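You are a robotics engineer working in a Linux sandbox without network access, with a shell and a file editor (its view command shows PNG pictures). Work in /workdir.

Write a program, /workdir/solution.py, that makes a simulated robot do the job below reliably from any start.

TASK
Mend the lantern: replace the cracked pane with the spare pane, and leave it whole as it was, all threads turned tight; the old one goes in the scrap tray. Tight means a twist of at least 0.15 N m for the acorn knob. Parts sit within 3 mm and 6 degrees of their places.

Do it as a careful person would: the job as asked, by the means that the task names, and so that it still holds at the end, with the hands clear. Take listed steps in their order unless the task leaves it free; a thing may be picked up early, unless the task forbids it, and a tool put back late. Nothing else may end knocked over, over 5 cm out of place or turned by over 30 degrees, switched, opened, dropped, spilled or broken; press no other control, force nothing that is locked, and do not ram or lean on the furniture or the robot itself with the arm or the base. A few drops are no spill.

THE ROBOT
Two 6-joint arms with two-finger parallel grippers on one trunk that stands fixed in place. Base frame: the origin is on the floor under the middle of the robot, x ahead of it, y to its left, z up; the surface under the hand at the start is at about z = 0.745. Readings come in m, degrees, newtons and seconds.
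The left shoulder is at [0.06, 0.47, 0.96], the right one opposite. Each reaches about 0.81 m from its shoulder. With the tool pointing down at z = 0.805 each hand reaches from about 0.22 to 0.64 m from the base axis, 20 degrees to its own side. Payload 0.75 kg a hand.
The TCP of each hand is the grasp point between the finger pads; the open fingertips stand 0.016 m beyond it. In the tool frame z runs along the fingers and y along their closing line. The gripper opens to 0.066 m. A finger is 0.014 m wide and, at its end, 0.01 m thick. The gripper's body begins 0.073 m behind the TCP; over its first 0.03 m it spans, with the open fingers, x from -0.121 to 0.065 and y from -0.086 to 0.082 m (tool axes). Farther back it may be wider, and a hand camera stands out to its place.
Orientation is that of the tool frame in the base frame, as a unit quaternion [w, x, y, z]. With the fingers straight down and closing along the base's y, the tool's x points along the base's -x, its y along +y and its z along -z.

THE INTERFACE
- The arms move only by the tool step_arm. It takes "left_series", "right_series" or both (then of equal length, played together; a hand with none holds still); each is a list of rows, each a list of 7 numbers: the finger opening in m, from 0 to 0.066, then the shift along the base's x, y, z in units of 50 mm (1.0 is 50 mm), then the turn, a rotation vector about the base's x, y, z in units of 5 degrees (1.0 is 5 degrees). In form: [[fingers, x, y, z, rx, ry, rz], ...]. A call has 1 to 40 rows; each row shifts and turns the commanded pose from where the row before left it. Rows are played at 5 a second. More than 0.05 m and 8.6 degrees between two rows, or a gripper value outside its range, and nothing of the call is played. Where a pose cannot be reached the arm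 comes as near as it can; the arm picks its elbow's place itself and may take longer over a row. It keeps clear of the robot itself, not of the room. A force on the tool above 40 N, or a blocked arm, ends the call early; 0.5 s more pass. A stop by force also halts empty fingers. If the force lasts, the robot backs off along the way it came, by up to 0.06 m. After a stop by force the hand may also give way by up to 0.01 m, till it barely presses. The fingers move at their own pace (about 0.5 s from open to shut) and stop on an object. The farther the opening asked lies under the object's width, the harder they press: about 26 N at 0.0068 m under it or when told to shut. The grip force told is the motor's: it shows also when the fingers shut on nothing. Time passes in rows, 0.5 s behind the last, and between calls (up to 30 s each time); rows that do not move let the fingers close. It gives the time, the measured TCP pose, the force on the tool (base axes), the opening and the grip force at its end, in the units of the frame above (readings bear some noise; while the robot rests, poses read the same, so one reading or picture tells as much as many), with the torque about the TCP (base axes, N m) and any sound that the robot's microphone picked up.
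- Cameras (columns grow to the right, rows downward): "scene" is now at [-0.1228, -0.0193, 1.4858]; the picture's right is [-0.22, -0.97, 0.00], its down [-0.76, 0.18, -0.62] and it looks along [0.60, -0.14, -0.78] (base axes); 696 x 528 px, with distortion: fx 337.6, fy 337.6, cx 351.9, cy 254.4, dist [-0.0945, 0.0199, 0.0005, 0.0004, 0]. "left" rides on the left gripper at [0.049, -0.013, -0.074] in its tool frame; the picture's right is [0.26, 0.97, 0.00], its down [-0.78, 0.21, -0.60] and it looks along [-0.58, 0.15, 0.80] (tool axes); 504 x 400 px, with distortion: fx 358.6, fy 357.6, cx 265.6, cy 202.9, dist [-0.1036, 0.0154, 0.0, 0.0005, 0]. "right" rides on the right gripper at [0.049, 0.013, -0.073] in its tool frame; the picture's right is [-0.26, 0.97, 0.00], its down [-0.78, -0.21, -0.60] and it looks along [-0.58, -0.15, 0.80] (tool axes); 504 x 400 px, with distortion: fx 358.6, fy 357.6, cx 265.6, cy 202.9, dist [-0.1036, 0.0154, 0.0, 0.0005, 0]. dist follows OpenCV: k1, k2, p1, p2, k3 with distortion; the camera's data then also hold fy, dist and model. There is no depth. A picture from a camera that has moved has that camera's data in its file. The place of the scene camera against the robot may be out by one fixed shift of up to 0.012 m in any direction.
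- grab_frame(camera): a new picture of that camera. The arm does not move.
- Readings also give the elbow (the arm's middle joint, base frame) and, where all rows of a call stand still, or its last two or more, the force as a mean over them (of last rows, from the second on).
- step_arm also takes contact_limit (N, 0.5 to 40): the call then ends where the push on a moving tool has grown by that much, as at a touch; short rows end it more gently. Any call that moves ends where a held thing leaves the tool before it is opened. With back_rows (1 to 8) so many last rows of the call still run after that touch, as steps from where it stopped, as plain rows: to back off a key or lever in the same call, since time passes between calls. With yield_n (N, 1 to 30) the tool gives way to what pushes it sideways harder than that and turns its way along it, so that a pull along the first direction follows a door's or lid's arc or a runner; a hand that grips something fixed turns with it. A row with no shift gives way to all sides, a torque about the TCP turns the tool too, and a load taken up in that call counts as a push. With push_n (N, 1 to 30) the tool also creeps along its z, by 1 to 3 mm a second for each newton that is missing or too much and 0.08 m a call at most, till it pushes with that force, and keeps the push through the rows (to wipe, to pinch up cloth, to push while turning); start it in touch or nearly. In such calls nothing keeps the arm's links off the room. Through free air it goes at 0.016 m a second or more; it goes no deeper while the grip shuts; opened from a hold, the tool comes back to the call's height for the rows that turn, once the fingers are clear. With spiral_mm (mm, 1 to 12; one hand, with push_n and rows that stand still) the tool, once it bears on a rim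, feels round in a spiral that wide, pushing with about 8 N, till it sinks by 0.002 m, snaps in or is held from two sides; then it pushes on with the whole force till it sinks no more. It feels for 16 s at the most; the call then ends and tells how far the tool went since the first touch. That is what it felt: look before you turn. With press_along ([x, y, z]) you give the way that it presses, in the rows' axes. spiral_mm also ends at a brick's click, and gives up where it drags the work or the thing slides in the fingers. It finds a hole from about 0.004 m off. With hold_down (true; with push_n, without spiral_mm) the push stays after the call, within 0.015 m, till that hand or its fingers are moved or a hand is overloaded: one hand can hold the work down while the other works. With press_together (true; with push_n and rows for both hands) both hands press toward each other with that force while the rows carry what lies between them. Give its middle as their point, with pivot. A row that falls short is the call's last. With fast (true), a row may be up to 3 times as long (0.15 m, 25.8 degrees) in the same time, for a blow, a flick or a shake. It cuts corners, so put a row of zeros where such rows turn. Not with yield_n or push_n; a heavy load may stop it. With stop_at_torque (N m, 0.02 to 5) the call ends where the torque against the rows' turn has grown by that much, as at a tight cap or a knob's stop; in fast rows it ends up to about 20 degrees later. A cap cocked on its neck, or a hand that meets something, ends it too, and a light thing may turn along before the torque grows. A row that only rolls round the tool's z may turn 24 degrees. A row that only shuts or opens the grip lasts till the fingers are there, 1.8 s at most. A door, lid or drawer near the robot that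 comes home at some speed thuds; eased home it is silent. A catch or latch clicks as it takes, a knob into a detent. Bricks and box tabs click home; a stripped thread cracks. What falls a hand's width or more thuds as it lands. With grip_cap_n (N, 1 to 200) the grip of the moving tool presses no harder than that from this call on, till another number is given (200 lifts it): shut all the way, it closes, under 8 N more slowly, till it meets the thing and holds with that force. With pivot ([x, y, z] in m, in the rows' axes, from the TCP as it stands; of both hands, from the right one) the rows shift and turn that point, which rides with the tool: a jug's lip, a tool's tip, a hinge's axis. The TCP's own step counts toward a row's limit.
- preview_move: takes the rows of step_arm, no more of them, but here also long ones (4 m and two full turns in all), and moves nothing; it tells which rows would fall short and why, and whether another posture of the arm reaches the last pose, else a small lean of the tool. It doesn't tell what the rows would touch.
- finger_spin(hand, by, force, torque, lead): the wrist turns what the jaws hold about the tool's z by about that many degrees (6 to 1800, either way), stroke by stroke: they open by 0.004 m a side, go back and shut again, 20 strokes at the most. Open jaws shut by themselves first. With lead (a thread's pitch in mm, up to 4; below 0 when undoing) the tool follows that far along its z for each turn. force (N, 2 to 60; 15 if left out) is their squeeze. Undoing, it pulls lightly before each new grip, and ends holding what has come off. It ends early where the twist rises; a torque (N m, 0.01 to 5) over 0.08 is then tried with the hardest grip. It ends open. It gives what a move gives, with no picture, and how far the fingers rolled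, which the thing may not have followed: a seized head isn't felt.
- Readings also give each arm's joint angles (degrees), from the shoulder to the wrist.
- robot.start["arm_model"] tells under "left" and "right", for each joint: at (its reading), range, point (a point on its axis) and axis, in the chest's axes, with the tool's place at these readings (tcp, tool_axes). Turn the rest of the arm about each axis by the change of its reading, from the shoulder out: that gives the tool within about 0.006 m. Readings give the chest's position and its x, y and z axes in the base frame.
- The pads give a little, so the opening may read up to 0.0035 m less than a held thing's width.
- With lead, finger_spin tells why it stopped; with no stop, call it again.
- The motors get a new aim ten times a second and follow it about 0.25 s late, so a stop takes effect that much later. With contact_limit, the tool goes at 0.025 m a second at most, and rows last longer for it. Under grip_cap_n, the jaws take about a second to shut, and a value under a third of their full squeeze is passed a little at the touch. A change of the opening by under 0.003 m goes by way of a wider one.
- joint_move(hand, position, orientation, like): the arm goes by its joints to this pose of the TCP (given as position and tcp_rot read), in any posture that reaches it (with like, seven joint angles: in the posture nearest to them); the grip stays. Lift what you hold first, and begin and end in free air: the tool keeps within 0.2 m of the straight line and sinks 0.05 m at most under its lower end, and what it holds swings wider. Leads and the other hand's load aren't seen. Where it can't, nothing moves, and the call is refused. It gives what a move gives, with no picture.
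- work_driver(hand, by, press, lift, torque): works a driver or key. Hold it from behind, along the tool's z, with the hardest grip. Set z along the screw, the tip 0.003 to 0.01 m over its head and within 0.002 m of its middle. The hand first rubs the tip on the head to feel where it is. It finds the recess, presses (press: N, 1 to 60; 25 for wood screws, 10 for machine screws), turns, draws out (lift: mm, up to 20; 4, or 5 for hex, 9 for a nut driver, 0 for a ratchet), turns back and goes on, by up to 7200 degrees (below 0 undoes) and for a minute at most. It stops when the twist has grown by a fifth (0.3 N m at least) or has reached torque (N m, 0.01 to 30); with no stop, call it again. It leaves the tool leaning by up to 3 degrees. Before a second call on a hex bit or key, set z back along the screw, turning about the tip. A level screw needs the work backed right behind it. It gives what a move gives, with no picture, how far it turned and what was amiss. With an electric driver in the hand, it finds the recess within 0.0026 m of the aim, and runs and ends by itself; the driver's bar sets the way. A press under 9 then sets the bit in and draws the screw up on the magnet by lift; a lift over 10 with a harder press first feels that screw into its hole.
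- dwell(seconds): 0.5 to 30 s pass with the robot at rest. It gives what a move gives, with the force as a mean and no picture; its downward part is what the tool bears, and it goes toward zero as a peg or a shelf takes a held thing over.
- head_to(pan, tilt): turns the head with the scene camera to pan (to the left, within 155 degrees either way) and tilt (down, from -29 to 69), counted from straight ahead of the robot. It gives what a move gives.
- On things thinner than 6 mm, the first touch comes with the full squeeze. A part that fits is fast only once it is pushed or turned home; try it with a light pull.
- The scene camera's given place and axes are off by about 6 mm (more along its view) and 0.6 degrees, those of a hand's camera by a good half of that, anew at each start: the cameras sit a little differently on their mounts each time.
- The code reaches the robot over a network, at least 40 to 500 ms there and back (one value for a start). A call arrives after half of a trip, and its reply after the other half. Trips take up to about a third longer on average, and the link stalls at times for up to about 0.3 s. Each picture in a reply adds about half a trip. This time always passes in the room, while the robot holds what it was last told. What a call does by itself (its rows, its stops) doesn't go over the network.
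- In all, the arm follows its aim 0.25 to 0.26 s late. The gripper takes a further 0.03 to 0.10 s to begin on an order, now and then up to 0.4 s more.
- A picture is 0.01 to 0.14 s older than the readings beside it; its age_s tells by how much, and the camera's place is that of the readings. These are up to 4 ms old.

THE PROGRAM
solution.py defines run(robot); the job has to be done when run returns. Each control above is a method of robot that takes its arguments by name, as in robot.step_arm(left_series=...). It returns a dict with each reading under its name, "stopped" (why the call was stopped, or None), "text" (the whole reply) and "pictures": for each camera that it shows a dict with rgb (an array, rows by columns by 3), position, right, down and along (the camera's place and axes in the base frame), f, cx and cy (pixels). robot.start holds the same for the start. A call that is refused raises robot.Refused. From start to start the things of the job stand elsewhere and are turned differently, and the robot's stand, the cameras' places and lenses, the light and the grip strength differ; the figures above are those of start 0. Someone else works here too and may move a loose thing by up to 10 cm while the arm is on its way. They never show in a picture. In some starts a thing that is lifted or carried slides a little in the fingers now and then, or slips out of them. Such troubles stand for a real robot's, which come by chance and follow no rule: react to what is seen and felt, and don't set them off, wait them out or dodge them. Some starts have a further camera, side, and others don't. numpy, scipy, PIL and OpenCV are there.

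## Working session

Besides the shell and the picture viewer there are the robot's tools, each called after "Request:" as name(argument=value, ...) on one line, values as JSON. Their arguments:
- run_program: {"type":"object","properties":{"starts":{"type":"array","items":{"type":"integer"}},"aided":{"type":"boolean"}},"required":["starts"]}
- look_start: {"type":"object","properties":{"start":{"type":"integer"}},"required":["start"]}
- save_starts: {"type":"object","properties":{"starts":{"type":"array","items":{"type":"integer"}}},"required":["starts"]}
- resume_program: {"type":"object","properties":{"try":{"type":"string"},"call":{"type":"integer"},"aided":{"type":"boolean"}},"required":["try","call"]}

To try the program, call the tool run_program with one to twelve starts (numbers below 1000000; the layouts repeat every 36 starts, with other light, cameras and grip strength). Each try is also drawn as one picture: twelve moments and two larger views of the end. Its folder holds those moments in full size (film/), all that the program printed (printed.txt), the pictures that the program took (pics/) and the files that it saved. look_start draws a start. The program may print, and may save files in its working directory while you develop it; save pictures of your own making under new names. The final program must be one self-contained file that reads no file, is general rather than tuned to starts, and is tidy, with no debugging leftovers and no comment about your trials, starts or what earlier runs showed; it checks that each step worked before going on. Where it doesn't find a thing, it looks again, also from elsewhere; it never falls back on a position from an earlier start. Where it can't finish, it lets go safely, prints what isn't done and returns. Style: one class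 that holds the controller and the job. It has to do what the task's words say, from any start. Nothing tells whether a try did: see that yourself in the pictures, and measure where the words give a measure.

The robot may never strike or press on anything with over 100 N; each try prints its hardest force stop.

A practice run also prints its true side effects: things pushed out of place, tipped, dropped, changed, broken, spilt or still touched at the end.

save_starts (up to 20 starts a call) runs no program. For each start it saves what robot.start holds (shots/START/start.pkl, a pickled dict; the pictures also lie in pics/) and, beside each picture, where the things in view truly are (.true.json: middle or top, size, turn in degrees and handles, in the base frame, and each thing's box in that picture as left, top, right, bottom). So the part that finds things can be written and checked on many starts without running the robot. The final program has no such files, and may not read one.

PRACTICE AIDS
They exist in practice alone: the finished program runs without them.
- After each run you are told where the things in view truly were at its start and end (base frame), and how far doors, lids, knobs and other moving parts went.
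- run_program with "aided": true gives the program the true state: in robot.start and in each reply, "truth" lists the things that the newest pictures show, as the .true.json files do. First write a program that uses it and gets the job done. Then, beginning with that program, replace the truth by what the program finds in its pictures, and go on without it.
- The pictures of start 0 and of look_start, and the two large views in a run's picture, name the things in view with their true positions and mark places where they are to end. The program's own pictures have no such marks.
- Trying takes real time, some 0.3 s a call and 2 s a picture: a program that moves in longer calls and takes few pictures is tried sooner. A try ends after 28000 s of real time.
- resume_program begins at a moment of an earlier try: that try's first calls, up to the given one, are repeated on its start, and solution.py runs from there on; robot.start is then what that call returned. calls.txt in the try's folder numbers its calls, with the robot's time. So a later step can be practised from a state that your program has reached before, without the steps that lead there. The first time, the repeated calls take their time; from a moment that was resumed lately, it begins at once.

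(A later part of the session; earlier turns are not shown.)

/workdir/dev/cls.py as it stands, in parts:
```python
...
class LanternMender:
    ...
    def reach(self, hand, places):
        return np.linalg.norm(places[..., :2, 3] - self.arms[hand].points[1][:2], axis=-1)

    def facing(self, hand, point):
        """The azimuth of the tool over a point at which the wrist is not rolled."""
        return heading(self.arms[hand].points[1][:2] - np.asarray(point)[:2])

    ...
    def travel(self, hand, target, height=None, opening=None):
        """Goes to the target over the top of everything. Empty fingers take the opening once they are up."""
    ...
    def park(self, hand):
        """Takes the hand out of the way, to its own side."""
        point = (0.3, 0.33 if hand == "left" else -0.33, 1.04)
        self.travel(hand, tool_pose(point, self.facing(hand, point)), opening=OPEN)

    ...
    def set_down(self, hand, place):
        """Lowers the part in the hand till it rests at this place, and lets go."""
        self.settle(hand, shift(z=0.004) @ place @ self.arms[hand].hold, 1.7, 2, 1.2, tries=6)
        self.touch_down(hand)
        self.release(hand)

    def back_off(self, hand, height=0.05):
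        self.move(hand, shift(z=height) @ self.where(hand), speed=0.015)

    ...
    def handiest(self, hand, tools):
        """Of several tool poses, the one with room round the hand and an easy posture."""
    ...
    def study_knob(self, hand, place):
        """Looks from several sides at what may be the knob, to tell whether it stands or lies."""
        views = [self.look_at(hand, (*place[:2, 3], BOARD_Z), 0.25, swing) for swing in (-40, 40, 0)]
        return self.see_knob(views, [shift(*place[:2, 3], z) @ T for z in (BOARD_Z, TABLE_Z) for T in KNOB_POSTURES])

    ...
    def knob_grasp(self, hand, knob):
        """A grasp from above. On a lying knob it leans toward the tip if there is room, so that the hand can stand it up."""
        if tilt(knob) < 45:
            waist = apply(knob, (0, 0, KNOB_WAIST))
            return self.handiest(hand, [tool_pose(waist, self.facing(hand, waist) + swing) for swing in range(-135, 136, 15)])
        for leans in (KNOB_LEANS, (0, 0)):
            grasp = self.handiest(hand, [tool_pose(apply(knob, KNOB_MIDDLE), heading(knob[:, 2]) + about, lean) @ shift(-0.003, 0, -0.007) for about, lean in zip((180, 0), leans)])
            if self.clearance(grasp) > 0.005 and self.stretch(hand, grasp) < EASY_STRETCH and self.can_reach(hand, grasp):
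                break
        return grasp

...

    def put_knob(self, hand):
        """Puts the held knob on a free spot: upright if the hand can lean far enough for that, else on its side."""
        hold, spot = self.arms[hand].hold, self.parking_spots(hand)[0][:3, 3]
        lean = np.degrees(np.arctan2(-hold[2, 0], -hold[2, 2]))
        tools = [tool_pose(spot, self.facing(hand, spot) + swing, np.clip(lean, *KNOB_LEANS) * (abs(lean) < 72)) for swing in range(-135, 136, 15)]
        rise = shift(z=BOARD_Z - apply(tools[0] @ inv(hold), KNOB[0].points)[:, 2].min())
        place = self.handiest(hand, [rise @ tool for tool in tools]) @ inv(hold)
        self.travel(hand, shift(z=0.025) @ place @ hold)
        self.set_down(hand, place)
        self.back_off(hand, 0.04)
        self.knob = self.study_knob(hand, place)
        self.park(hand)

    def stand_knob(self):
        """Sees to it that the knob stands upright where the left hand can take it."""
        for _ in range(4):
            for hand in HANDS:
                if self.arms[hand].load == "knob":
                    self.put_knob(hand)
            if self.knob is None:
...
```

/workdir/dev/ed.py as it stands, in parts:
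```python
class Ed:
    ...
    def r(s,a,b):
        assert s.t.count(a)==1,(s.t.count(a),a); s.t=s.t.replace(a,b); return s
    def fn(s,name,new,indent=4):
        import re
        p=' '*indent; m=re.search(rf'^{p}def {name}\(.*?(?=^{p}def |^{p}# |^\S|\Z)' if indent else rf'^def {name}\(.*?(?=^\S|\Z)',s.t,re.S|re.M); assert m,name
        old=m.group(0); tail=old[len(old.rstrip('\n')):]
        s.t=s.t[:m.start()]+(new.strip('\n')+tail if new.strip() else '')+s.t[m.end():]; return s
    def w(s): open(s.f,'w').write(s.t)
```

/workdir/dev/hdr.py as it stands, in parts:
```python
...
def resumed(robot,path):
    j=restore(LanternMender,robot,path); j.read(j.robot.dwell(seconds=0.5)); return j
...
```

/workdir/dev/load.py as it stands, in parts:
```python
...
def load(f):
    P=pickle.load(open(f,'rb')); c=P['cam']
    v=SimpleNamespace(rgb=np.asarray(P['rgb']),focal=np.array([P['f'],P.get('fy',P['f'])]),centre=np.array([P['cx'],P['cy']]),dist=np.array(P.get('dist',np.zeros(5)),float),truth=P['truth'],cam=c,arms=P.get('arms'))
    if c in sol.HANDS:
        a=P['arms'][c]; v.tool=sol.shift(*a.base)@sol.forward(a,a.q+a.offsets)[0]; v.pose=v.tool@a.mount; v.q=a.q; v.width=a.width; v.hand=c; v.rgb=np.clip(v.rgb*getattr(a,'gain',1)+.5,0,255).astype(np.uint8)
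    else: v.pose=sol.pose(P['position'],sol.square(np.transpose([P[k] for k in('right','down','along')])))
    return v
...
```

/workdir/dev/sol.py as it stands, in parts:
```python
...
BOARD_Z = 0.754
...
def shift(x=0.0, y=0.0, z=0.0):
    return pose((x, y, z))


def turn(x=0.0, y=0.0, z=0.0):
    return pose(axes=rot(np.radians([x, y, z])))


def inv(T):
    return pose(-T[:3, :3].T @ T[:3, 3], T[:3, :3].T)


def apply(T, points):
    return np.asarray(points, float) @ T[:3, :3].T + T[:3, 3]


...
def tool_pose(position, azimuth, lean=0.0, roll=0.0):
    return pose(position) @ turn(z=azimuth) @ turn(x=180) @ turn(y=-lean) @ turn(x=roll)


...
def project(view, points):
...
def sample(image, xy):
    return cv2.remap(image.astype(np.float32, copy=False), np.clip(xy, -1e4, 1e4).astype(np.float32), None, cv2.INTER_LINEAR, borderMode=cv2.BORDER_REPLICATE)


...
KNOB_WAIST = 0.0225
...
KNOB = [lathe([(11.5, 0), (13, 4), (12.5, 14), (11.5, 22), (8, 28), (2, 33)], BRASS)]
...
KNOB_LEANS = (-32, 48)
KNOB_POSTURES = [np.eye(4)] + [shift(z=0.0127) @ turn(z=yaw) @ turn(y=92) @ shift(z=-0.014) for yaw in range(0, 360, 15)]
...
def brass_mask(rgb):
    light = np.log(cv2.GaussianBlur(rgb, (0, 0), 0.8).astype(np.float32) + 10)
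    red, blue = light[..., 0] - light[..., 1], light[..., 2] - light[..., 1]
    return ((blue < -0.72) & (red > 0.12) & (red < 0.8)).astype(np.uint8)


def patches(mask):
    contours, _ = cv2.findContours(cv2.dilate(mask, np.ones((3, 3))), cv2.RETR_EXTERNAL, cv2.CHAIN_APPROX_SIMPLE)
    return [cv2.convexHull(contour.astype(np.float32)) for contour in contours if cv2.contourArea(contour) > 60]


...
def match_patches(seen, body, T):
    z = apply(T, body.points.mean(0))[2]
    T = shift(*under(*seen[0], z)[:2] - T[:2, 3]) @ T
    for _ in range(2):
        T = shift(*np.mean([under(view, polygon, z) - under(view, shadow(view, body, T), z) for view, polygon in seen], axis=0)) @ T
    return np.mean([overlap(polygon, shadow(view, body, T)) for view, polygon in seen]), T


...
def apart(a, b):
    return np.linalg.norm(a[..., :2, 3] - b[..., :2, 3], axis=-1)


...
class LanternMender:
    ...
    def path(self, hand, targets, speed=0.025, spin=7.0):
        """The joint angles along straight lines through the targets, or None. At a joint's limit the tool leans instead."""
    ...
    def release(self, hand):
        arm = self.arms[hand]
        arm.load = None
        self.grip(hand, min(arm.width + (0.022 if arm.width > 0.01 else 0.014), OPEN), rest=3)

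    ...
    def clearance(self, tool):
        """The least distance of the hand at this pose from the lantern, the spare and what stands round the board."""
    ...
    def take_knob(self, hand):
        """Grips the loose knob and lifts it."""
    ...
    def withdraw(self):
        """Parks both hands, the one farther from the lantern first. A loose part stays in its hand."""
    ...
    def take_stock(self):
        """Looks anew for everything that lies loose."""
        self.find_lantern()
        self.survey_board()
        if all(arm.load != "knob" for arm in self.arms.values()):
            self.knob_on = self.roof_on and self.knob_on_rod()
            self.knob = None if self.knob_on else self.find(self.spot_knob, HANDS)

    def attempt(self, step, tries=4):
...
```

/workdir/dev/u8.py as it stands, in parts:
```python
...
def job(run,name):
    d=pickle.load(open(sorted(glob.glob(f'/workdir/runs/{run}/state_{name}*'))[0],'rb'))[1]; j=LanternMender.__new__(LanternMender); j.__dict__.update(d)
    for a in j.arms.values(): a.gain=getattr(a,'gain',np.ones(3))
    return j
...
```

```bash
cd /workdir; sed -n 283,308p dev/cls.py; cat dev/hdr.py; cat dev/proxy.py; cat dev/rg; cat dev/ev; cat dev/sm; cat dev/stub_full.py
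```

```text
        """A picture with its camera's pose. Open fingers in it calibrate a hand camera's mount."""
        picture = self.robot.grab_frame(camera=camera)["pictures"][camera]
        view = SimpleNamespace(rgb=np.asarray(picture["rgb"]), focal=np.array([picture["f"], picture.get("fy", picture["f"])]),
                               centre=np.array([picture["cx"], picture["cy"]]), dist=np.array(picture.get("dist", np.zeros(5)), float))
        if camera in HANDS:
            arm = self.arms[camera]
            view.rgb = np.clip(view.rgb * arm.gain + 0.5, 0, 255).astype(np.uint8)
            if arm.mount_quality < 0.9 and arm.width > 0.06 and self.home is None:
                mount, quality = fit_mount(view, camera, arm.width)
                if quality > max(arm.mount_quality, 0.6):
                    arm.mount, arm.mount_quality = mount, quality
            view.hand, view.q = camera, arm.q
            view.pose = self.where(camera) @ arm.mount
        else:
            view.pose = pose(picture["position"], square(np.transpose([picture[key] for key in ("right", "down", "along")])))
        return view

    def balance(self, view, roof):
        """Lessens the colour cast of a hand's camera, by the white dots of the roof."""
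        colours = sample(view.rgb, project(view, apply(inv(view.pose) @ roof, DOTS))[None])[0] + 1
        white = np.median(colours[colours[:, 1] > 0.82 * colours[:, 1].max()], axis=0)
        self.arms[view.hand].gain *= np.clip(WHITE * white[1] / white, 0.8, 1.25) ** 0.5

    def viewpoint(self, hand, point, distance, swing, lean, floor):
        """The tool pose from which the hand's camera sees the point; it leans more where the arm is too short."""
        mount, sight = self.arms[hand].mount, PAST_PANE if self.arms[hand].load == "pane" else BETWEEN_FINGERS
import sys,time,traceback; sys.path.insert(0,'/workdir/dev')
import sol
from sol import *
from proxy import *
def f2(x): return ' '.join(f'{v:.2f}' for v in x)
def resumed(robot,path):
    j=restore(LanternMender,robot,path); j.read(j.robot.dwell(seconds=0.5)); return j
def st(j,n): j.robot.tell('frame','knob','roof','cracked','spare','scrap'); save(j,n)
STEPS='survey bring_lantern remove_knob remove_roof scrap_pane fit_pane fit_roof fit_knob return_lantern take_stock let_go withdraw'.split()
def staged(n):
    f=getattr(LanternMender,n)
    def g(s):
        t=time.process_time(); n0=s.robot.n
        if n not in('withdraw','take_stock'): save(s,f'{n}_{n0}')
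        try: f(s)
        except Exception as e:
            print(f'!! {n} #{s.robot.n} {e!r}'[:260],'@',' < '.join(x.name for x in traceback.extract_tb(e.__traceback__)[:0:-1])); s.robot.tell('frame','knob','roof','cracked','spare','scrap'); raise
        if n!='withdraw': print(f'== {n} #{n0}-{s.robot.n} cpu {time.process_time()-t:.0f}s L',brief(s.lantern)); s.robot.tell('frame','knob','roof','cracked','spare','scrap')
    g.__name__=n; setattr(LanternMender,n,g)
for n in STEPS: staged(n)
watch(LanternMender,'study_knob knob_on_rod knob_grasp pane_in_tray enter_slot inspect knob_holds see_slot stroke work_place parking_spots calibrate')
def full(robot):
    r=Proxy(robot); j=LanternMender(r); r.job=j; j.mend()
def go_on(robot,path,first):
    j=resumed(robot,path)
    for n in STEPS[STEPS.index(first):9]:
        if not j.attempt(getattr(j,n)): print('GAVE UP'); j.attempt(j.let_go,tries=2); break
    print(j.undone)
import pickle,sys,cv2,numpy as np,os
np.set_printoptions(precision=4,suppress=True,linewidth=200)
class Proxy:
    def __init__(s,robot,n=0):
        s.robot=robot; s.start=robot.start; s.Refused=robot.Refused; s.n=n; s.truth=robot.start.get('truth'); s.job=None
        s.f=open('trace.txt','w',buffering=1); s.calls=open('calls.pkl','wb')
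        sys.stdout=s.f
    def __getattr__(s,name):
        def call(**k):
            r=getattr(s.robot,name)(**k); s.n+=1; s.t=r.get('t',0)
            if r.get('truth'): s.truth=r['truth']
            pickle.dump((s.n,name,k,{a:b for a,b in r.items() if a!='pictures'}),s.calls); s.calls.flush()
            if name=='grab_frame':
                c=k['camera'];P=dict(r['pictures'][c]);P['truth']=r.get('truth');P['cam']=c
                if s.job is not None: P['arms']=pickle.loads(pickle.dumps(s.job.arms))
                pickle.dump(P,open(f'c{s.n:03d}_{c}.pkl','wb')); cv2.imwrite(f'c{s.n:03d}_{c}.png',np.ascontiguousarray(P['rgb'][...,::-1]))
                print(f'#{s.n} pic {c}')
            elif 'left_position' in r:
                hs=[h for h in('left','right') if h+'_series' in k or k.get('hand')==h] or ['left']
                ex=[l[:170] for l in r['text'].split('\n') if not l.startswith(('left_','right_','chest','t:','head','truth','stops so far')) and 'joints allow' not in l and l]
                opt=' '.join(str(len(b)) if a.endswith('series') else f'{a}={b}' for a,b in k.items() if a not in('position','orientation','like'))
                mm=lambda p:' '.join(f'{x*1e3:.1f}' for x in p)
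                for h in hs:
                    print(f"#{s.n} {r['t']} {h[0].upper()} {name if name!='step_arm' else ''}{opt} p={mm(r[h+'_position'])} F={' '.join(f'{x:.0f}' for x in r[h+'_ft_force'])} Tz={r[h+'_ft_torque'][2]} w={r[h+'_grip_width']*1e3:.1f} gf={r[h+'_grip_force']:.0f} {' | '.join(ex)}")
            return r
        return call
    def tell(s,*names):
        print('   TRUE',' | '.join(f"{t['name']} {[round(c*1e3) for c in t['centre']]} y{t.get('yaw')} t{t.get('tilt')}" for t in s.truth or [] if 'centre' in t and any(n in t['name'] for n in names)))
def save(job,name):
    d={k:v for k,v in job.__dict__.items() if k!='robot'}; pickle.dump((job.robot.n,d),open(f'state_{name}.pkl','wb')); print('STATE',name,job.robot.n)
def restore(cls,robot,path):
    n,d=pickle.load(open(path,'rb')); job=cls.__new__(cls); job.__dict__.update(d); job.robot=Proxy(robot,n); job.robot.job=job; return job
def brief(x):
    import sol
    if isinstance(x,np.ndarray) and x.shape==(4,4): return f"[{x[0,3]*1e3:.1f} {x[1,3]*1e3:.1f} {x[2,3]*1e3:.1f} y{sol.heading(x[:,0]):.1f} t{min(sol.tilt(x),180-sol.tilt(x)):.1f}]"
    if isinstance(x,np.ndarray): return str(x.round(1 if abs(x).max()>1 else 4)) if x.size<40 else f'arr{x.shape}'
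    if isinstance(x,(tuple,list)): return '('+' '.join(brief(y) for y in x[:6])+')'
    if isinstance(x,(float,np.floating)): return f'{x:.4g}'
    if isinstance(x,(str,int,bool,type(None),np.bool_)): return str(x)
    return '.'
def watch(owner,names,after=None):
    for n in names.split():
        def wrap(f,n=n):
            def g(*a,**k):
                try: r=f(*a,**k)
                except Exception as e: print(f'  ! {n}: {e!r}'[:300]); raise
                print(f'  > {n} = {brief(r)}')
                if after: after(n,*a)
                return r
            return g
        setattr(owner,n,wrap(getattr(owner,n)))
#!/usr/bin/env python3
# usage: rg run first last [width] : trace between call numbers
import sys,glob,re
d=sorted(glob.glob(f'/workdir/runs/{sys.argv[1]}*'))[0]; a,b=int(sys.argv[2]),int(sys.argv[3]); w=int(sys.argv[4]) if len(sys.argv)>4 else 130; n=0
for l in open(d+'/trace.txt'):
    m=re.match(r'#(\d+) ',l)
    if m: n=int(m.group(1))
    if a<=n<=b and 'TRUE' not in l and 'STATE' not in l: print(re.sub(r'^(#\d+) [\d.]+ ',r'\1 ',l.rstrip())[:w])
#!/bin/bash
# usage: ev RUN name : events with the true pose of one thing
grep -h '^==\|^!!\|  > \|  ! \|TRUE\|thud\|leant' /workdir/runs/$1*/trace.txt | sed -E "s/TRUE.*($2[^|]*).*/TRUE \1/; s/TRUE lantern.*/TRUE -/" | cut -c1-${3:-130}
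#!/bin/bash
# usage: sm RUNPREFIX... : setbacks and one line of step lengths
for p in "$@"; do for d in /workdir/runs/$p*/; do echo "--- $(basename $d) $(grep '^==' $d/trace.txt | awk '{printf "%s%s ", substr($2,1,1) substr($2,index($2,"_")+1,3), $3}')"; grep '^!!\|^Not done\|^The lantern\|enter_slot = F\|left the tool\|thud\|crack \|heard\|Traceback\|Error' $d/trace.txt | grep -v TRUE | cut -c1-200; done; done
import sys; sys.path.insert(0,'/workdir/dev')
from hdr import *
def run(robot): full(robot)
```

```bash
cd /workdir; dev/rg 046 232 247 200; echo; dev/rg 046 354 362 200
```

```text
#232 L 2 p=494.2 178.2 793.2 F=1 -0 2 Tz=0.06 w=49.9 gf=0
#233 pic left
#234 L 3 p=492.4 177.8 770.0 F=-2 2 9 Tz=0.12 w=49.9 gf=0
#235 L 2 p=492.7 177.6 770.0 F=-2 0 10 Tz=0.09 w=50.0 gf=0
#236 L 2 p=492.9 177.3 769.9 F=-3 2 12 Tz=0.15 w=50.0 gf=0
#237 L 2 p=493.0 177.3 770.0 F=-2 1 13 Tz=0.18 w=50.0 gf=0
#238 L 2 p=493.1 177.1 769.9 F=-0 0 16 Tz=0.26 w=50.4 gf=2
#239 L 2 p=493.1 177.2 770.0 F=-0 1 15 Tz=0.01 w=50.8 gf=1
#240 L 2 p=493.0 177.3 770.0 F=1 -1 15 Tz=0.01 w=50.2 gf=1
#241 L 2 p=493.2 177.5 770.1 F=-0 1 15 Tz=-0.07 w=50.0 gf=0
#242 L 2 p=493.2 177.5 770.1 F=2 2 15 Tz=-0.16 w=49.9 gf=0
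#243 L 2 p=493.3 177.4 770.1 F=2 -0 18 Tz=0.05 w=50.3 gf=1
#244 L 2 p=493.2 177.5 770.1 F=2 -1 18 Tz=0.15 w=50.2 gf=1
#245 L 2 p=493.2 177.5 770.1 F=3 -0 20 Tz=0.01 w=50.2 gf=1
#246 L 2 grip_cap_n=200 p=494.2 183.9 770.2 F=-2 3 2 Tz=-0.08 w=23.3 gf=33 stopped in row 1 (left hand): the force on the tool passed its limit at 40 N (the readings are from after the stop); the comm
!! remove_knob #246 Setback('stopped in row 1 (left hand): the force on the tool passed its limit at 40 N (the readings are from after the stop); the commanded pose is now the measured one') @ play < 
remove knob: stopped in row 1 (left hand): the force on the tool passed its limit at 40 N (the readings are from after the stop); the commanded pose is now the measured one
#247 L 3 p=494.8 182.8 770.6 F=1 -1 0 Tz=0.06 w=45.0 gf=0

#354 L 16 p=368.2 199.8 815.5 F=1 -1 2 Tz=0.02 w=50.5 gf=0
#355 pic left
#356 L 3 p=369.4 200.0 793.9 F=1 -1 1 Tz=-0.09 w=50.5 gf=0
#357 pic left
#358 L 2 p=367.9 201.4 772.1 F=-2 2 16 Tz=0.04 w=50.5 gf=0
#359 L 2 p=367.9 201.3 772.1 F=-6 6 18 Tz=0.08 w=50.5 gf=0
#360 L 2 p=368.0 201.3 772.1 F=-7 6 19 Tz=0.04 w=50.5 gf=0
#361 L 2 p=368.0 201.3 772.1 F=-4 4 21 Tz=0.0 w=50.5 gf=0
#362 L 4 p=367.9 201.2 772.3 F=-3 2 2 Tz=0.03 w=50.5 gf=0
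!! remove_knob #362 Setback('the hand meets something on its way') @ align < settle < take_knob < stand_knob < remove_knob
remove knob: the hand meets something on its way
```

```bash
cd /workdir/dev; cat ed.py; cat > e.py <<'EOF'
from ed import Ed
e=Ed('cls.py')
e.fn('parking_spots','''    def free_spots(self, hand):
        """Free places on the board, with how far each lies within reach of this hand and the left one, and its room."""
        margin = np.min([0.55 - self.reach("left", self.cells), 0.58 - self.reach(hand, self.cells), apart(self.cells, self.lantern) - 0.165], axis=0)
        usable = np.nonzero((margin > min(-0.02, margin[self.room > 0.02].max() - 0.06)) & (self.room > 0.02))[0][::3]
        return self.cells[usable], margin[usable], self.room[usable]

    def parking_spots(self, hand="left"):
        """Two free places, for the knob and for the roof."""
        cells, margin, room = self.free_spots(hand)
        knob, roof = np.minimum(margin, room - 0.035), np.minimum(margin + 0.005, room - 0.055)
        if self.knob is not None:
            return self.knob, cells[np.minimum(roof, apart(cells, self.knob) - 0.115).argmax()]
        both = np.minimum(np.minimum.outer(knob, roof), apart(cells[:, None], cells) - 0.115)
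        i, j = np.unravel_index((both + 0.1 * np.add.outer(knob, roof)).argmax(), both.shape)
        return cells[i], cells[j]
''')
e.r("@ shift(-0.003, 0, -0.007) for about","@ shift(-0.003, 0, -0.01) for about")
e.fn('put_knob','''    def put_knob(self, hand):
        """Puts the held knob on a free spot: upright if the hand can lean far enough, else on its side and ready for a leaning grasp."""
        hold, spots = self.arms[hand].hold, [self.parking_spots(hand)[0]]
        lean = np.degrees(np.arctan2(-hold[2, 0], -hold[2, 2]))
        if abs(lean) > 15:
            cells, margin, room = self.free_spots(hand)
            spots += list(cells[(margin > -0.01) & (room > 0.035)][::7])
        on_side = abs(lean) > 72
        lean = KNOB_LEANS[int(lean < 0)] if on_side else np.clip(lean, *KNOB_LEANS)
        points = [apply(spot, (0, 0, KNOB_WAIST)) for spot in spots]
        tool = self.handiest(hand, [tool_pose(point, self.facing(hand, point) + swing, lean) for point in points for swing in range(-135, 136, 15)])
        place = tool @ turn(y=lean * on_side) @ inv(hold)
        place[2, 3] += BOARD_Z - apply(place, KNOB[0].points)[:, 2].min()
        self.travel(hand, shift(z=0.025) @ place @ hold)
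        self.set_down(hand, place)
        self.back_off(hand, 0.04)
        self.knob = self.study_knob(hand, place)
        self.park(hand)
''')
e.w()
EOF
python3 e.py; ./mk; cat u8.py; ./ev 046 "acorn knob" | head -60
```

```text
class Ed:
    def __init__(s,f): s.f='/workdir/dev/'+f; s.t=open(s.f).read()
    def r(s,a,b):
        assert s.t.count(a)==1,(s.t.count(a),a); s.t=s.t.replace(a,b); return s
    def fn(s,name,new,indent=4):
        import re
        p=' '*indent; m=re.search(rf'^{p}def {name}\(.*?(?=^{p}def |^{p}# |^\S|\Z)' if indent else rf'^def {name}\(.*?(?=^\S|\Z)',s.t,re.S|re.M); assert m,name
        old=m.group(0); tail=old[len(old.rstrip('\n')):]
        s.t=s.t[:m.start()]+(new.strip('\n')+tail if new.strip() else '')+s.t[m.end():]; return s
    def w(s): open(s.f,'w').write(s.t)
from load import *
from sol import *
def job(run,name):
    d=pickle.load(open(sorted(glob.glob(f'/workdir/runs/{run}/state_{name}*'))[0],'rb'))[1]; j=LanternMender.__new__(LanternMender); j.__dict__.update(d)
    for a in j.arms.values(): a.gain=getattr(a,'gain',np.ones(3))
    return j
if __name__=='__main__':
    run='042_start12'; j=job(run,'bring_lantern'); g=lambda v:(setattr(v,'rgb',np.clip(v.rgb*j.arms[v.hand].gain+.5,0,255).astype(np.uint8)),v)[1]
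    for f in sorted(glob.glob(f'/workdir/runs/{run}/c0[0-3]*_[lr]*.pkl'))[:12]:
        v=g(load(f)); r=j.spot_roof(v)
        if r is not None: j.balance(v,r); print(v.hand[0],j.arms[v.hand].gain.round(2),end=' ')
    print()
    for f in sorted(glob.glob(f'/workdir/runs/{run}/c0[45]*_[lr]*.pkl')):
        print(f[-13:-4],j.spot_tray(load(f)) is not None,j.spot_tray(g(load(f))) is not None,end=' | ')
    v=g(load(f'/workdir/runs/{run}/c280_right.pkl')); a=v.arms['left']; roof=shift(*a.base)@forward(a,a.q+a.offsets)[0]@inv(a.hold)
    print([fit_solids([v],FRAME,T,[3,3,1,.5,.5,3],[(ROOF,roof)])[1] for T in (upright(roof,ROOF_MIDDLE),roof)])
    # close views of the standing knob: old against new measure
    import top_v4 as old
    for run in ('042_start16','042_start17','042_start7','041_start8','041_start9','041_start10'):
        j=job(run,'fit_knob'); n0=int(sorted(glob.glob(f'/workdir/runs/{run}/state_fit_knob*'))[0].split('_')[-1][:-4])
        for f in [f for f in sorted(glob.glob(f'/workdir/runs/{run}/c*_left.pkl')) if int(f.split('/c')[-1][:3])>n0][:2]:
            v=load(f); k=j.see_knob([v],[j.knob]); o,q=fit_solids([v],KNOB,j.knob,[3,3,1,1,1,.1])
            p=patches(brass_mask(v.rgb)); print(run,max(match_patches([(v,x)],KNOB[0],j.knob)[0] for x in p).round(2),None if k is None else show(gap(k,o))[:3],round(q,2))
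  > knob_grasp = [338.3 196.6 779.0 y150.5 t0.0]
  > knob_on_rod = False
  > study_knob = [511.9 179.1 768.6 y15.0 t88.0]
== take_stock #203-228 cpu 4s L [377.9 22.7 754.0 y-119.0 t0.0]
   TRUE acorn knob [496, 175, 766] y91.0 t93 
  > knob_grasp = [492.3 173.8 772.5 y15.0 t32.0]
!! remove_knob #246 Setback('stopped in row 1 (left hand): the force on the tool passed its limit at 40 N (the readings are from a
   TRUE acorn knob [496, 180, 766] y90.0 t93 
  > knob_on_rod = False
  > study_knob = [512.4 181.7 768.7 y-0.0 t88.0]
== take_stock #253-278 cpu 4s L [378.6 22.1 754.0 y-119.1 t0.0]
   TRUE acorn knob [496, 180, 766] y90.0 t93 
  > knob_grasp = [492.2 181.7 772.5 y-0.0 t32.0]
  > parking_spots = ([350.0 190.0 754.0 y0.0 t0.0] [490.0 165.0 754.0 y0.0 t0.0])
  > study_knob = [350.8 189.4 756.4 y0.0 t0.0]
== remove_knob #278-312 cpu 2s L [378.6 22.1 754.0 y-119.1 t0.0]
   TRUE acorn knob [351, 189, 770] y159.0 t0 
  > knob_grasp = [350.8 189.4 778.9 y151.0 t0.0]
  > knob_on_rod = False
  > study_knob = [348.8 205.4 769.1 y165.0 t88.0]
== take_stock #328-353 cpu 4s L [380.5 21.0 754.0 y-119.1 t0.0]
   TRUE acorn knob [365, 201, 766] y-107.0 t93 
  > knob_grasp = [368.4 200.2 773.0 y165.0 t32.0]
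!! remove_knob #362 Setback('the hand meets something on its way') @ align < settle < take_knob < stand_knob < remove_knob
   TRUE acorn knob [365, 201, 766] y-107.0 t93 
  > knob_on_rod = False
  > study_knob = [348.5 205.7 769.4 y165.0 t88.0]
== take_stock #368-393 cpu 4s L [380.1 21.4 754.0 y-119.2 t0.0]
   TRUE acorn knob [365, 201, 766] y-107.0 t93 
  > knob_grasp = [368.0 200.5 773.3 y165.0 t32.0]
!! remove_knob #404 Setback('the hand meets something on its way') @ align < settle < take_knob < stand_knob < remove_knob
   TRUE acorn knob [365, 201, 766] y-107.0 t93 
  > knob_on_rod = False
  > study_knob = [349.1 205.0 769.3 y165.0 t88.0]
== take_stock #410-435 cpu 3s L [380.2 20.9 754.0 y-119.2 t0.0]
   TRUE acorn knob [365, 201, 766] y-107.0 t93 
  > knob_grasp = [365.5 200.6 775.8 y165.0 t0.0]
  > parking_spots = ([340.0 190.0 754.0 y0.0 t0.0] [495.0 160.0 754.0 y0.0 t0.0])
!! remove_knob #451 Setback('stopped in row 8 (left hand): the held thing left the tool; the commanded pose is now the measured on
   TRUE acorn knob [295, 288, 757] y-97.0 t93 
  > knob_on_rod = False
  > study_knob = [277.8 289.2 761.1 y180.0 t88.0]
== take_stock #458-487 cpu 5s L [380.7 20.9 754.0 y-119.2 t0.0]
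   TRUE acorn knob [295, 288, 757] y-97.0 t93 
  > knob_grasp = [294.8 289.2 767.6 y180.0 t0.0]
  > parking_spots = ([340.0 190.0 754.0 y0.0 t0.0] [495.0 155.0 754.0 y0.0 t0.0])
  > study_knob = [319.8 203.7 770.2 y150.0 t88.0]
  > knob_grasp = [334.5 195.2 776.7 y150.0 t0.0]
  > parking_spots = ([340.0 190.0 754.0 y0.0 t0.0] [495.0 155.0 754.0 y0.0 t0.0])
  > study_knob = [318.6 203.9 769.6 y150.0 t88.0]
  > knob_grasp = [333.4 195.4 776.1 y150.0 t0.0]
  > parking_spots = ([340.0 190.0 754.0 y0.0 t0.0] [495.0 155.0 754.0 y0.0 t0.0])
  > study_knob = [320.0 203.2 769.2 y150.0 t88.0]
  > knob_grasp = [334.7 194.7 775.7 y150.0 t0.0]
!! remove_knob #579 Setback('the knob does not stand up') @ stand_knob < remove_knob
   TRUE acorn knob [333, 198, 794] y-120.0 t94 
```

```bash
cd /workdir; cat > solution.py <<'EOF'
import sys; sys.path.insert(0,'/workdir/dev')
from hdr import *
def run(robot):
    j=resumed(robot,'/workdir/runs/043_start14/state_remove_roof_185.pkl')
    for x,y,sw,h in [(0.5,0.17,-60,'left'),(0.36,0.19,80,'left'),(0.56,0.03,0,'left'),(0.45,0.26,130,'left'),(0.45,0.2,0,'left')]:
        j.take_knob('left')
        j.travel('left',tool_pose((x,y,0.787),j.facing('left',(x,y))+sw,52))
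        j.release('left'); j.robot.dwell(seconds=2)
        j.withdraw(); j.take_stock()
        if not j.attempt(j.remove_knob): break
EOF
```

```text
(no output)
```

Request:
resume_program(try="043_start14", call=185, aided=true)

```text
start 14: the program crashed; ended at 565 s after 119 calls; force stops 1, the hardest at 46 N; side effects: lantern knob is still touched; picture: runs/047_start14/film.png
truly, at the start (base frame, m): lantern frame middle [0.419, 0.078, 0.838], turned -61.0 degrees; spare pane middle [0.492, -0.172, 0.8], turned -90.0 degrees; green pane middle [0.453, 0.097, 0.814], turned 119.0 degrees; blue pane middle [0.4, 0.112, 0.814], turned -151.0 degrees; toadstool roof middle [0.419, 0.078, 0.887], turned -61.0 degrees; acorn knob middle [0.419, 0.078, 0.928], turned -61.0 degrees; cracked pane middle [0.385, 0.059, 0.814], turned -61.0 degrees; scrap tray top [0.374, -0.128, 0.758], turned -170.0 degrees; scrap tray middle [0.374, -0.128, 0.763], turned -170.0 degrees; lantern project board middle [0.456, -0.057, 0.756], turned -90.0 degrees; folded green t-shirt middle [0.457, 0.405, 0.776], turned -89.0 degrees; folded green t-shirt middle [0.467, 0.409, 0.755], turned -91.0 degrees
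truly, at the end (base frame, m): lantern frame middle [0.386, 0.011, 0.838], turned -117.0 degrees; spare pane middle [0.493, -0.172, 0.8], turned -90.0 degrees; blue pane middle [0.404, 0.047, 0.814], turned 153.0 degrees; toadstool roof middle [0.387, 0.011, 0.887], turned -118.0 degrees; acorn knob middle [0.367, 0.179, 0.827], turned 85.0 degrees; cracked pane middle [0.351, 0.029, 0.814], turned -117.0 degrees; scrap tray top [0.373, -0.128, 0.758], turned -170.0 degrees; folded green t-shirt middle [0.457, 0.405, 0.776], turned -89.0 degrees; lantern project board middle [0.456, -0.057, 0.756], turned -90.0 degrees; scrap tray middle [0.373, -0.128, 0.763], turned -170.0 degrees; purple t-shirt middle [0.481, -0.538, 0.783]; laundry tray middle [0.477, -0.53, 0.772], turned -90.0 degrees
Traceback (most recent call last):
  File "solution.py", line 7, in run
    j.travel('left',tool_pose((x,y,0.787),j.facing('left',(x,y))+sw,52))
    ~~~~~~~~^^^^^^^^^^^^^^^^^^^^^^^^^^^^^^^^^^^^^^^^^^^^^^^^^^^^^^^^^^^^
  File "/workdir/dev/sol.py", line 691, in travel
    self.move(hand, *self.route(hand, target, height))
    ~~~~~~~~~^^^^^^^^^^^^^^^^^^^^^^^^^^^^^^^^^^^^^^^^^
  File "/workdir/dev/sol.py", line 676, in move
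    self.play(hand, aims)
    ~~~~~~~~~^^^^^^^^^^^^
  File "/workdir/dev/sol.py", line 631, in play
    raise Setback(reply["stopped"] or "the arm fell short of its aim")
sol.Setback: stopped in row 29 (left hand): the force on the tool passed its limit at 46 N (the readings are from after the stop); the commanded pose is now the measured one
```

```bash
cd /workdir; dev/ev 047 "acorn knob"; dev/rg 047 290 310 200
```

```text
  > knob_grasp = [338.3 196.6 779.0 y150.5 t0.0]
  > knob_on_rod = False
  > study_knob = [501.8 160.7 768.2 y-90.0 t88.0]
== take_stock #202-227 cpu 4s L [378.1 21.9 754.0 y-117.4 t0.0]
   TRUE acorn knob [501, 176, 766] y-5.0 t93 
  > knob_grasp = [501.8 171.7 777.8 y90.0 t0.0]
  > parking_spots = ([350.0 190.0 754.0 y0.0 t0.0] [495.0 160.0 754.0 y0.0 t0.0])
  > study_knob = [532.6 188.5 769.1 y15.0 t88.0]
  > knob_grasp = [511.5 182.8 775.5 y15.0 t32.0]
  > parking_spots = ([350.0 190.0 754.0 y0.0 t0.0] [495.0 160.0 754.0 y0.0 t0.0])
  > study_knob = [524.8 180.4 756.1 y0.0 t0.0]
== remove_knob #227-293 cpu 11s L [378.1 21.9 754.0 y-117.4 t0.0]
   TRUE acorn knob [525, 180, 770] y-6.0 t0 
  > knob_grasp = [524.8 180.4 778.6 y148.1 t0.0]
#290 pic left
#291 L 9 p=416.4 214.0 989.9 F=7 -5 0 Tz=0.0 w=66.2 gf=0
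#292 pic left
  > study_knob = [524.8 180.4 756.1 y0.0 t0.0]
#293 L 10 p=297.6 330.5 1043.0 F=5 -3 1 Tz=0.01 w=66.2 gf=0
== remove_knob #227-293 cpu 11s L [378.1 21.9 754.0 y-117.4 t0.0]
  > knob_grasp = [524.8 180.4 778.6 y148.1 t0.0]
#294 L 21 p=523.5 182.3 823.8 F=2 -1 1 Tz=-0.01 w=49.9 gf=0
#295 pic left
#296 L 2 p=524.3 180.6 800.4 F=2 -0 2 Tz=0.04 w=49.9 gf=0
#297 pic left
#298 L 2 p=523.9 182.2 774.8 F=-0 0 3 Tz=0.01 w=49.9 gf=0
#299 L 2 p=523.6 182.0 774.6 F=-4 3 0 Tz=0.02 w=49.9 gf=0
#300 L 2 p=523.5 182.3 775.2 F=-7 4 1 Tz=0.02 w=49.9 gf=0
#301 L 2 p=524.7 181.5 777.8 F=-7 5 1 Tz=0.01 w=49.9 gf=0
#302 L 2 grip_cap_n=200 p=524.6 181.1 777.8 F=-5 4 0 Tz=-0.02 w=23.7 gf=33
#303 L 4 p=522.8 181.4 801.4 F=2 -1 -5 Tz=-0.03 w=23.7 gf=34
#304 L 29 p=362.1 181.0 829.4 F=1 -4 -3 Tz=-0.12 w=23.7 gf=32 stopped in row 29 (left hand): the force on the tool passed its limit at 46 N (the readings are from after the stop); the commanded pose i
```

```bash
cd /workdir; cat > solution.py <<'EOF'
import sys; sys.path.insert(0,'/workdir/dev')
from hdr import *
def run(robot):
    j=resumed(robot,'/workdir/runs/043_start14/state_remove_roof_185.pkl')
    for x,y,sw,lean in [(0.47,0.19,0,52),(0.56,0.03,0,52),(0.36,0.19,-40,52),(0.45,0.2,-100,52),(0.4,0.2,0,52)]:
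        j.take_knob('left')
        T=tool_pose((x,y,0.787),j.facing('left',(x,y))+sw,lean); print('  > clear',j.clearance(T))
        try: j.travel('left',T)
        except Exception as e: print('  > harness',e)
        j.release('left'); j.robot.dwell(seconds=2)
        j.withdraw(); j.take_stock()
        if not j.attempt(j.remove_knob): break
EOF
```

```text
(no output)
```

Request:
resume_program(try="043_start14", call=185, aided=true)

```text
start 14: the program ran to its end; ended at 868 s after 286 calls; force stops 0; side effects: none; picture: runs/048_start14/film.png
truly, at the start (base frame, m): lantern frame middle [0.419, 0.078, 0.838], turned -61.0 degrees; spare pane middle [0.492, -0.172, 0.8], turned -90.0 degrees; green pane middle [0.453, 0.097, 0.814], turned 119.0 degrees; blue pane middle [0.4, 0.112, 0.814], turned -151.0 degrees; toadstool roof middle [0.419, 0.078, 0.887], turned -61.0 degrees; acorn knob middle [0.419, 0.078, 0.928], turned -61.0 degrees; cracked pane middle [0.385, 0.059, 0.814], turned -61.0 degrees; scrap tray top [0.374, -0.128, 0.758], turned -170.0 degrees; scrap tray middle [0.374, -0.128, 0.763], turned -170.0 degrees; lantern project board middle [0.456, -0.057, 0.756], turned -90.0 degrees; folded green t-shirt middle [0.457, 0.405, 0.776], turned -89.0 degrees; folded green t-shirt middle [0.467, 0.409, 0.755], turned -91.0 degrees
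truly, at the end (base frame, m): lantern frame middle [0.377, 0.022, 0.838], turned -118.0 degrees; spare pane middle [0.493, -0.172, 0.8], turned -90.0 degrees; blue pane middle [0.395, 0.057, 0.814], turned 152.0 degrees; toadstool roof middle [0.376, 0.022, 0.887], turned -117.0 degrees; acorn knob middle [0.57, 0.04, 0.766], turned 46.0 degrees; cracked pane middle [0.342, 0.041, 0.814], turned -118.0 degrees; scrap tray top [0.373, -0.128, 0.758], turned -170.0 degrees; folded green t-shirt middle [0.457, 0.405, 0.776], turned -89.0 degrees; scrap tray middle [0.373, -0.128, 0.763], turned -170.0 degrees; purple t-shirt middle [0.481, -0.538, 0.783]; laundry tray middle [0.477, -0.53, 0.772], turned -90.0 degrees; lantern project board middle [0.456, -0.057, 0.756], turned -90.0 degrees
```

```bash
cd /workdir; dev/ev 048 "acorn knob" 150
```

```text
  > knob_grasp = [338.3 196.6 779.0 y150.5 t0.0]
  > clear 0.004521772514649781
  > harness the arm cannot go that way
  > knob_on_rod = False
  > study_knob = [313.3 197.8 769.5 y90.0 t88.0]
== take_stock #201-226 cpu 4s L [377.6 22.7 754.0 y-117.1 t0.0]
   TRUE acorn knob [313, 181, 766] y178.0 t93 
  > knob_grasp = [313.3 186.8 779.0 y-90.0 t0.0]
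  > parking_spots = ([340.0 190.0 754.0 y0.0 t0.0] [490.0 165.0 754.0 y0.0 t0.0])
  > study_knob = [523.1 193.9 768.8 y15.0 t88.0]
  > knob_grasp = [502.1 188.3 775.2 y15.0 t32.0]
  > parking_spots = ([340.0 190.0 754.0 y0.0 t0.0] [490.0 165.0 754.0 y0.0 t0.0])
  > study_knob = [495.5 141.6 756.6 y0.0 t0.0]
== remove_knob #226-277 cpu 11s L [377.6 22.7 754.0 y-117.1 t0.0]
   TRUE acorn knob [495, 141, 770] y178.0 t0 
  > knob_grasp = [495.5 141.6 779.1 y-172.0 t0.0]
  > clear -0.017603083279824742
  > knob_on_rod = False
  > study_knob = [582.8 33.0 769.5 y-30.0 t88.0]
== take_stock #295-324 cpu 4s L [377.9 21.2 754.0 y-116.3 t0.0]
   TRUE acorn knob [570, 40, 766] y46.0 t93 
  > knob_grasp = [573.3 38.5 779.0 y150.0 t0.0]
!! remove_knob #326 Setback('the knob has moved') @ take_knob < stand_knob < remove_knob
   TRUE acorn knob [570, 40, 766] y46.0 t93 
  > knob_on_rod = False
== take_stock #333-375 cpu 6s L [376.3 22.6 754.0 y-116.6 t0.0]
   TRUE acorn knob [570, 40, 766] y46.0 t93 
!! remove_knob #375 Setback('the knob was not found') @ stand_knob < remove_knob
   TRUE acorn knob [570, 40, 766] y46.0 t93 
  > knob_on_rod = False
== take_stock #381-423 cpu 6s L [377.4 21.6 754.0 y-116.6 t0.0]
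   TRUE acorn knob [570, 40, 766] y46.0 t93 
!! remove_knob #423 Setback('the knob was not found') @ stand_knob < remove_knob
   TRUE acorn knob [570, 40, 766] y46.0 t93 
  > knob_on_rod = False
== take_stock #429-471 cpu 7s L [376.8 22.1 754.0 y-116.6 t0.0]
   TRUE acorn knob [570, 40, 766] y46.0 t93 
!! remove_knob #471 Setback('the knob was not found') @ stand_knob < remove_knob
   TRUE acorn knob [570, 40, 766] y46.0 t93 
```

```bash
cd /workdir; dev/rg 048 295 376 120 | grep -v " L [0-9]\| R [0-9]" | tr '\n' ' '; cat dev/sheet.py; cat dev/load.py
```

```text
#295 L joint_movehand=left p=294.9 330.7 1054.9 F=-2 3 -3 Tz=-0.03 w=65.9 gf=0 #297 pic left #300 pic left #302 pic left #305 pic right #307 pic right #310 pic left   > knob_on_rod = False #313 pic left #315 pic left #317 pic left #319 pic left #321 pic left #323 pic left   > study_knob = [582.8 33.0 769.5 y-30.0 t88.0] == take_stock #295-324 cpu 4s L [377.9 21.2 754.0 y-116.3 t0.0]   > knob_grasp = [573.3 38.5 779.0 y150.0 t0.0] #326 pic right !! remove_knob #326 Setback('the knob has moved') @ take_knob < stand_knob < remove_knob remove knob: the knob has moved #329 L joint_movehand=left p=296.9 329.9 1056.0 F=-2 1 -2 Tz=-0.01 w=65.9 gf=0 #333 R joint_movehand=right p=298.2 -326.0 1065.6 F=-4 -3 -3 Tz=0.0 w=65.8 gf=0 #335 pic left #338 pic left #340 pic left #343 pic right #345 pic right #348 pic left   > knob_on_rod = False #351 pic left #353 pic left #355 pic left #357 pic left #359 pic left #361 pic left #364 pic right #366 pic right #368 pic right #370 pic right #372 pic right #374 pic right == take_stock #333-375 cpu 6s L [376.3 22.6 754.0 y-116.6 t0.0] !! remove_knob #375 Setback('the knob was not found') @ stand_knob < remove_knob remove knob: the knob was not found import sys,cv2,numpy as np
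def sheet(files,out,cols=4,w=500,labels=None):
    ims=[]
    for i,f in enumerate(files):
        im=cv2.imread(f) if isinstance(f,str) else f
        if im is None: continue
        im=cv2.resize(im,(w,int(im.shape[0]*w/im.shape[1])),interpolation=cv2.INTER_AREA if im.shape[1]>w else cv2.INTER_CUBIC)
        if labels: cv2.putText(im,str(labels[i]),(4,16),0,0.55,(0,255,255),2)
        ims.append(im)
    h=max(i.shape[0] for i in ims)
    ims=[np.pad(i,((0,h-i.shape[0]),(0,0),(0,0))) for i in ims]
    while len(ims)%cols: ims.append(np.zeros_like(ims[0]))
    cv2.imwrite(out,np.vstack([np.hstack(ims[i:i+cols]) for i in range(0,len(ims),cols)]))
if __name__=='__main__':
    import os
    fs=sys.argv[4:]
    sheet(fs,sys.argv[1],int(sys.argv[2]),int(sys.argv[3]),['/'.join(f.split('/')[-3::2])[-30:] for f in fs])
import pickle,glob,numpy as np
from types import SimpleNamespace
import sol
np.set_printoptions(precision=4,suppress=True,linewidth=200)
def load(f):
    P=pickle.load(open(f,'rb')); c=P['cam']
    v=SimpleNamespace(rgb=np.asarray(P['rgb']),focal=np.array([P['f'],P.get('fy',P['f'])]),centre=np.array([P['cx'],P['cy']]),dist=np.array(P.get('dist',np.zeros(5)),float),truth=P['truth'],cam=c,arms=P.get('arms'))
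    if c in sol.HANDS:
        a=P['arms'][c]; v.tool=sol.shift(*a.base)@sol.forward(a,a.q+a.offsets)[0]; v.pose=v.tool@a.mount; v.q=a.q; v.width=a.width; v.hand=c; v.rgb=np.clip(v.rgb*getattr(a,'gain',1)+.5,0,255).astype(np.uint8)
    else: v.pose=sol.pose(P['position'],sol.square(np.transpose([P[k] for k in('right','down','along')])))
    return v
def shot(s,c):
    import json,os
    st=pickle.load(open(f'/workdir/shots/{s}/start.pkl','rb'))
    if c not in st['pictures']: return None
    P=st['pictures'][c]
    return SimpleNamespace(rgb=np.asarray(P['rgb']),focal=np.array([P['f'],P.get('fy',P['f'])]),centre=np.array([P['cx'],P['cy']]),dist=np.array(P.get('dist',np.zeros(5)),float),pose=sol.pose(P['position'],sol.square(np.transpose([P[k] for k in('right','down','along')]))),cam=c)
import cv2
def ortho(v,T,x0,x1,y0,y1,s,gamma=0.6,grid=5):
    X,Y=np.meshgrid(np.arange(x0,x1,1/s),np.arange(y1,y0,-1/s)); P=np.c_[X.ravel(),Y.ravel(),0*X.ravel()]/1000
    px=sol.project(v,sol.apply(sol.inv(v.pose)@T,P)).reshape(*X.shape,2).astype(np.float32)
    im=cv2.remap(np.ascontiguousarray(v.rgb[...,::-1]),px,None,cv2.INTER_CUBIC); im=(255*(im/255.)**gamma).astype(np.uint8)
    if grid:
        for x in np.arange(np.ceil(x0/grid)*grid,x1,grid):
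            for y in np.arange(np.ceil(y0/grid)*grid,y1,grid): cv2.circle(im,(int(round((x-x0)*s)),int(round((y1-y)*s))),1,(0,255,255),-1)
    return im
def draw(v,items,s=2,crop=True,gamma=0.7):
    im=cv2.resize((255*(v.rgb[...,::-1]/255.)**gamma).astype(np.uint8),None,fx=s,fy=s,interpolation=cv2.INTER_CUBIC); allp=[]
    for k,(solids,T) in enumerate(items):
        f=sol.silhouette(v,solids,T,items[:k]+items[k+1:])
        if not len(f): continue
        px=(sol.project(v,sol.apply(sol.inv(v.pose)@T,f[:,:3]))+0.5)*s-0.5; allp.append(px)
        for p in px: cv2.circle(im,tuple(np.rint(p*8).astype(int)),6,[(0,255,255),(255,255,0),(0,0,255)][k%3],-1,cv2.LINE_AA,3)
    if crop and allp:
        p=np.vstack(allp); c=(p.min(0)+p.max(0))/2; h=max(p.max(0)-p.min(0))/2+15
        im=cv2.getRectSubPix(im,(int(2*h),int(2*h)),tuple(map(float,c)))
    return im
def show(e): return np.r_[e[:3]*1e3,np.degrees(e[3:])].round(2)
```

```bash
cd /workdir/runs/048_start14; python3 ../../dev/sheet.py /workdir/dev/a.png 4 380 c326_right.png c351_left.png c353_left.png c361_left.png c364_right.png c366_right.png c368_right.png c374_right.png; cd /workdir/dev; cat > u9.py <<'EOF'
from u8 import *
run='048_start14'; j=job(run,'remove_knob_375')
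for n in (326,351,353,355,357,359,361,364,366,368,370,372,374):
    v=load(glob.glob(f'/workdir/runs/{run}/c{n}_*.pkl')[0]); out=[]
    true=np.array([.57,.04,.766]); px=project(v,apply(inv(v.pose),true))[0]
    for p in patches(brass_mask(v.rgb)):
        s,T=max((match_patches([(v,p)],KNOB[0],shift(z=BOARD_Z)@T) for T in KNOB_POSTURES[::2]),key=lambda f:f[0])
        if np.linalg.norm(T[:2,3]-true[:2])<0.06: out.append((round(s,2),T[:3,3].round(3),int(cv2.contourArea(p)),j.reach(v.hand,T).round(2)))
    c=sample(v.rgb,px[None,None])[0,0]; l=np.log(c+10)
    print(n,v.hand,px.round(),c.round(),(l[0]-l[1]).round(2),(l[2]-l[1]).round(2),out)
EOF
python3 u9.py
```

```text
326 right [600. 128.] [47. 40. 30.] 0.14 -0.22 []
351 left [253. 232.] [167. 130.  41.] 0.24 -1.01 [(np.float64(0.92), array([0.574, 0.039, 0.754]), 335, np.float64(0.67))]
353 left [378. 168.] [19. 16. 15.] 0.1 -0.04 []
355 left [168. 275.] [119.  81.  11.] 0.35 -1.48 [(np.float64(0.89), array([0.568, 0.046, 0.767]), 256, np.float64(0.66))]
357 left [ 58. 174.] [38. 37. 34.] 0.02 -0.08 []
359 left [427. 202.] [24. 23. 21.] 0.03 -0.07 []
361 left [275. 195.] [179. 148.  61.] 0.18 -0.8 [(np.float64(0.92), array([0.583, 0.029, 0.767]), 422, np.float64(0.68))]
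364 right [326. 253.] [117.  82.  15.] 0.32 -1.3 [(np.float64(0.92), array([0.582, 0.028, 0.767]), 315, np.float64(0.72))]
366 right [202. 199.] [127.  92.  21.] 0.3 -1.2 [(np.float64(0.9), array([0.582, 0.029, 0.767]), 376, np.float64(0.72))]
368 right [405. 274.] [128.  89.  16.] 0.33 -1.35 [(np.float64(0.89), array([0.582, 0.028, 0.767]), 260, np.float64(0.72))]
370 right [538. 163.] [31. 29. 23.] 0.05 -0.15 []
372 right [140. 238.] [27. 25. 24.] 0.05 -0.04 []
374 right [287. 233.] [131.  94.  22.] 0.3 -1.18 [(np.float64(0.84), array([0.58 , 0.027, 0.767]), 303, np.float64(0.72))]
```

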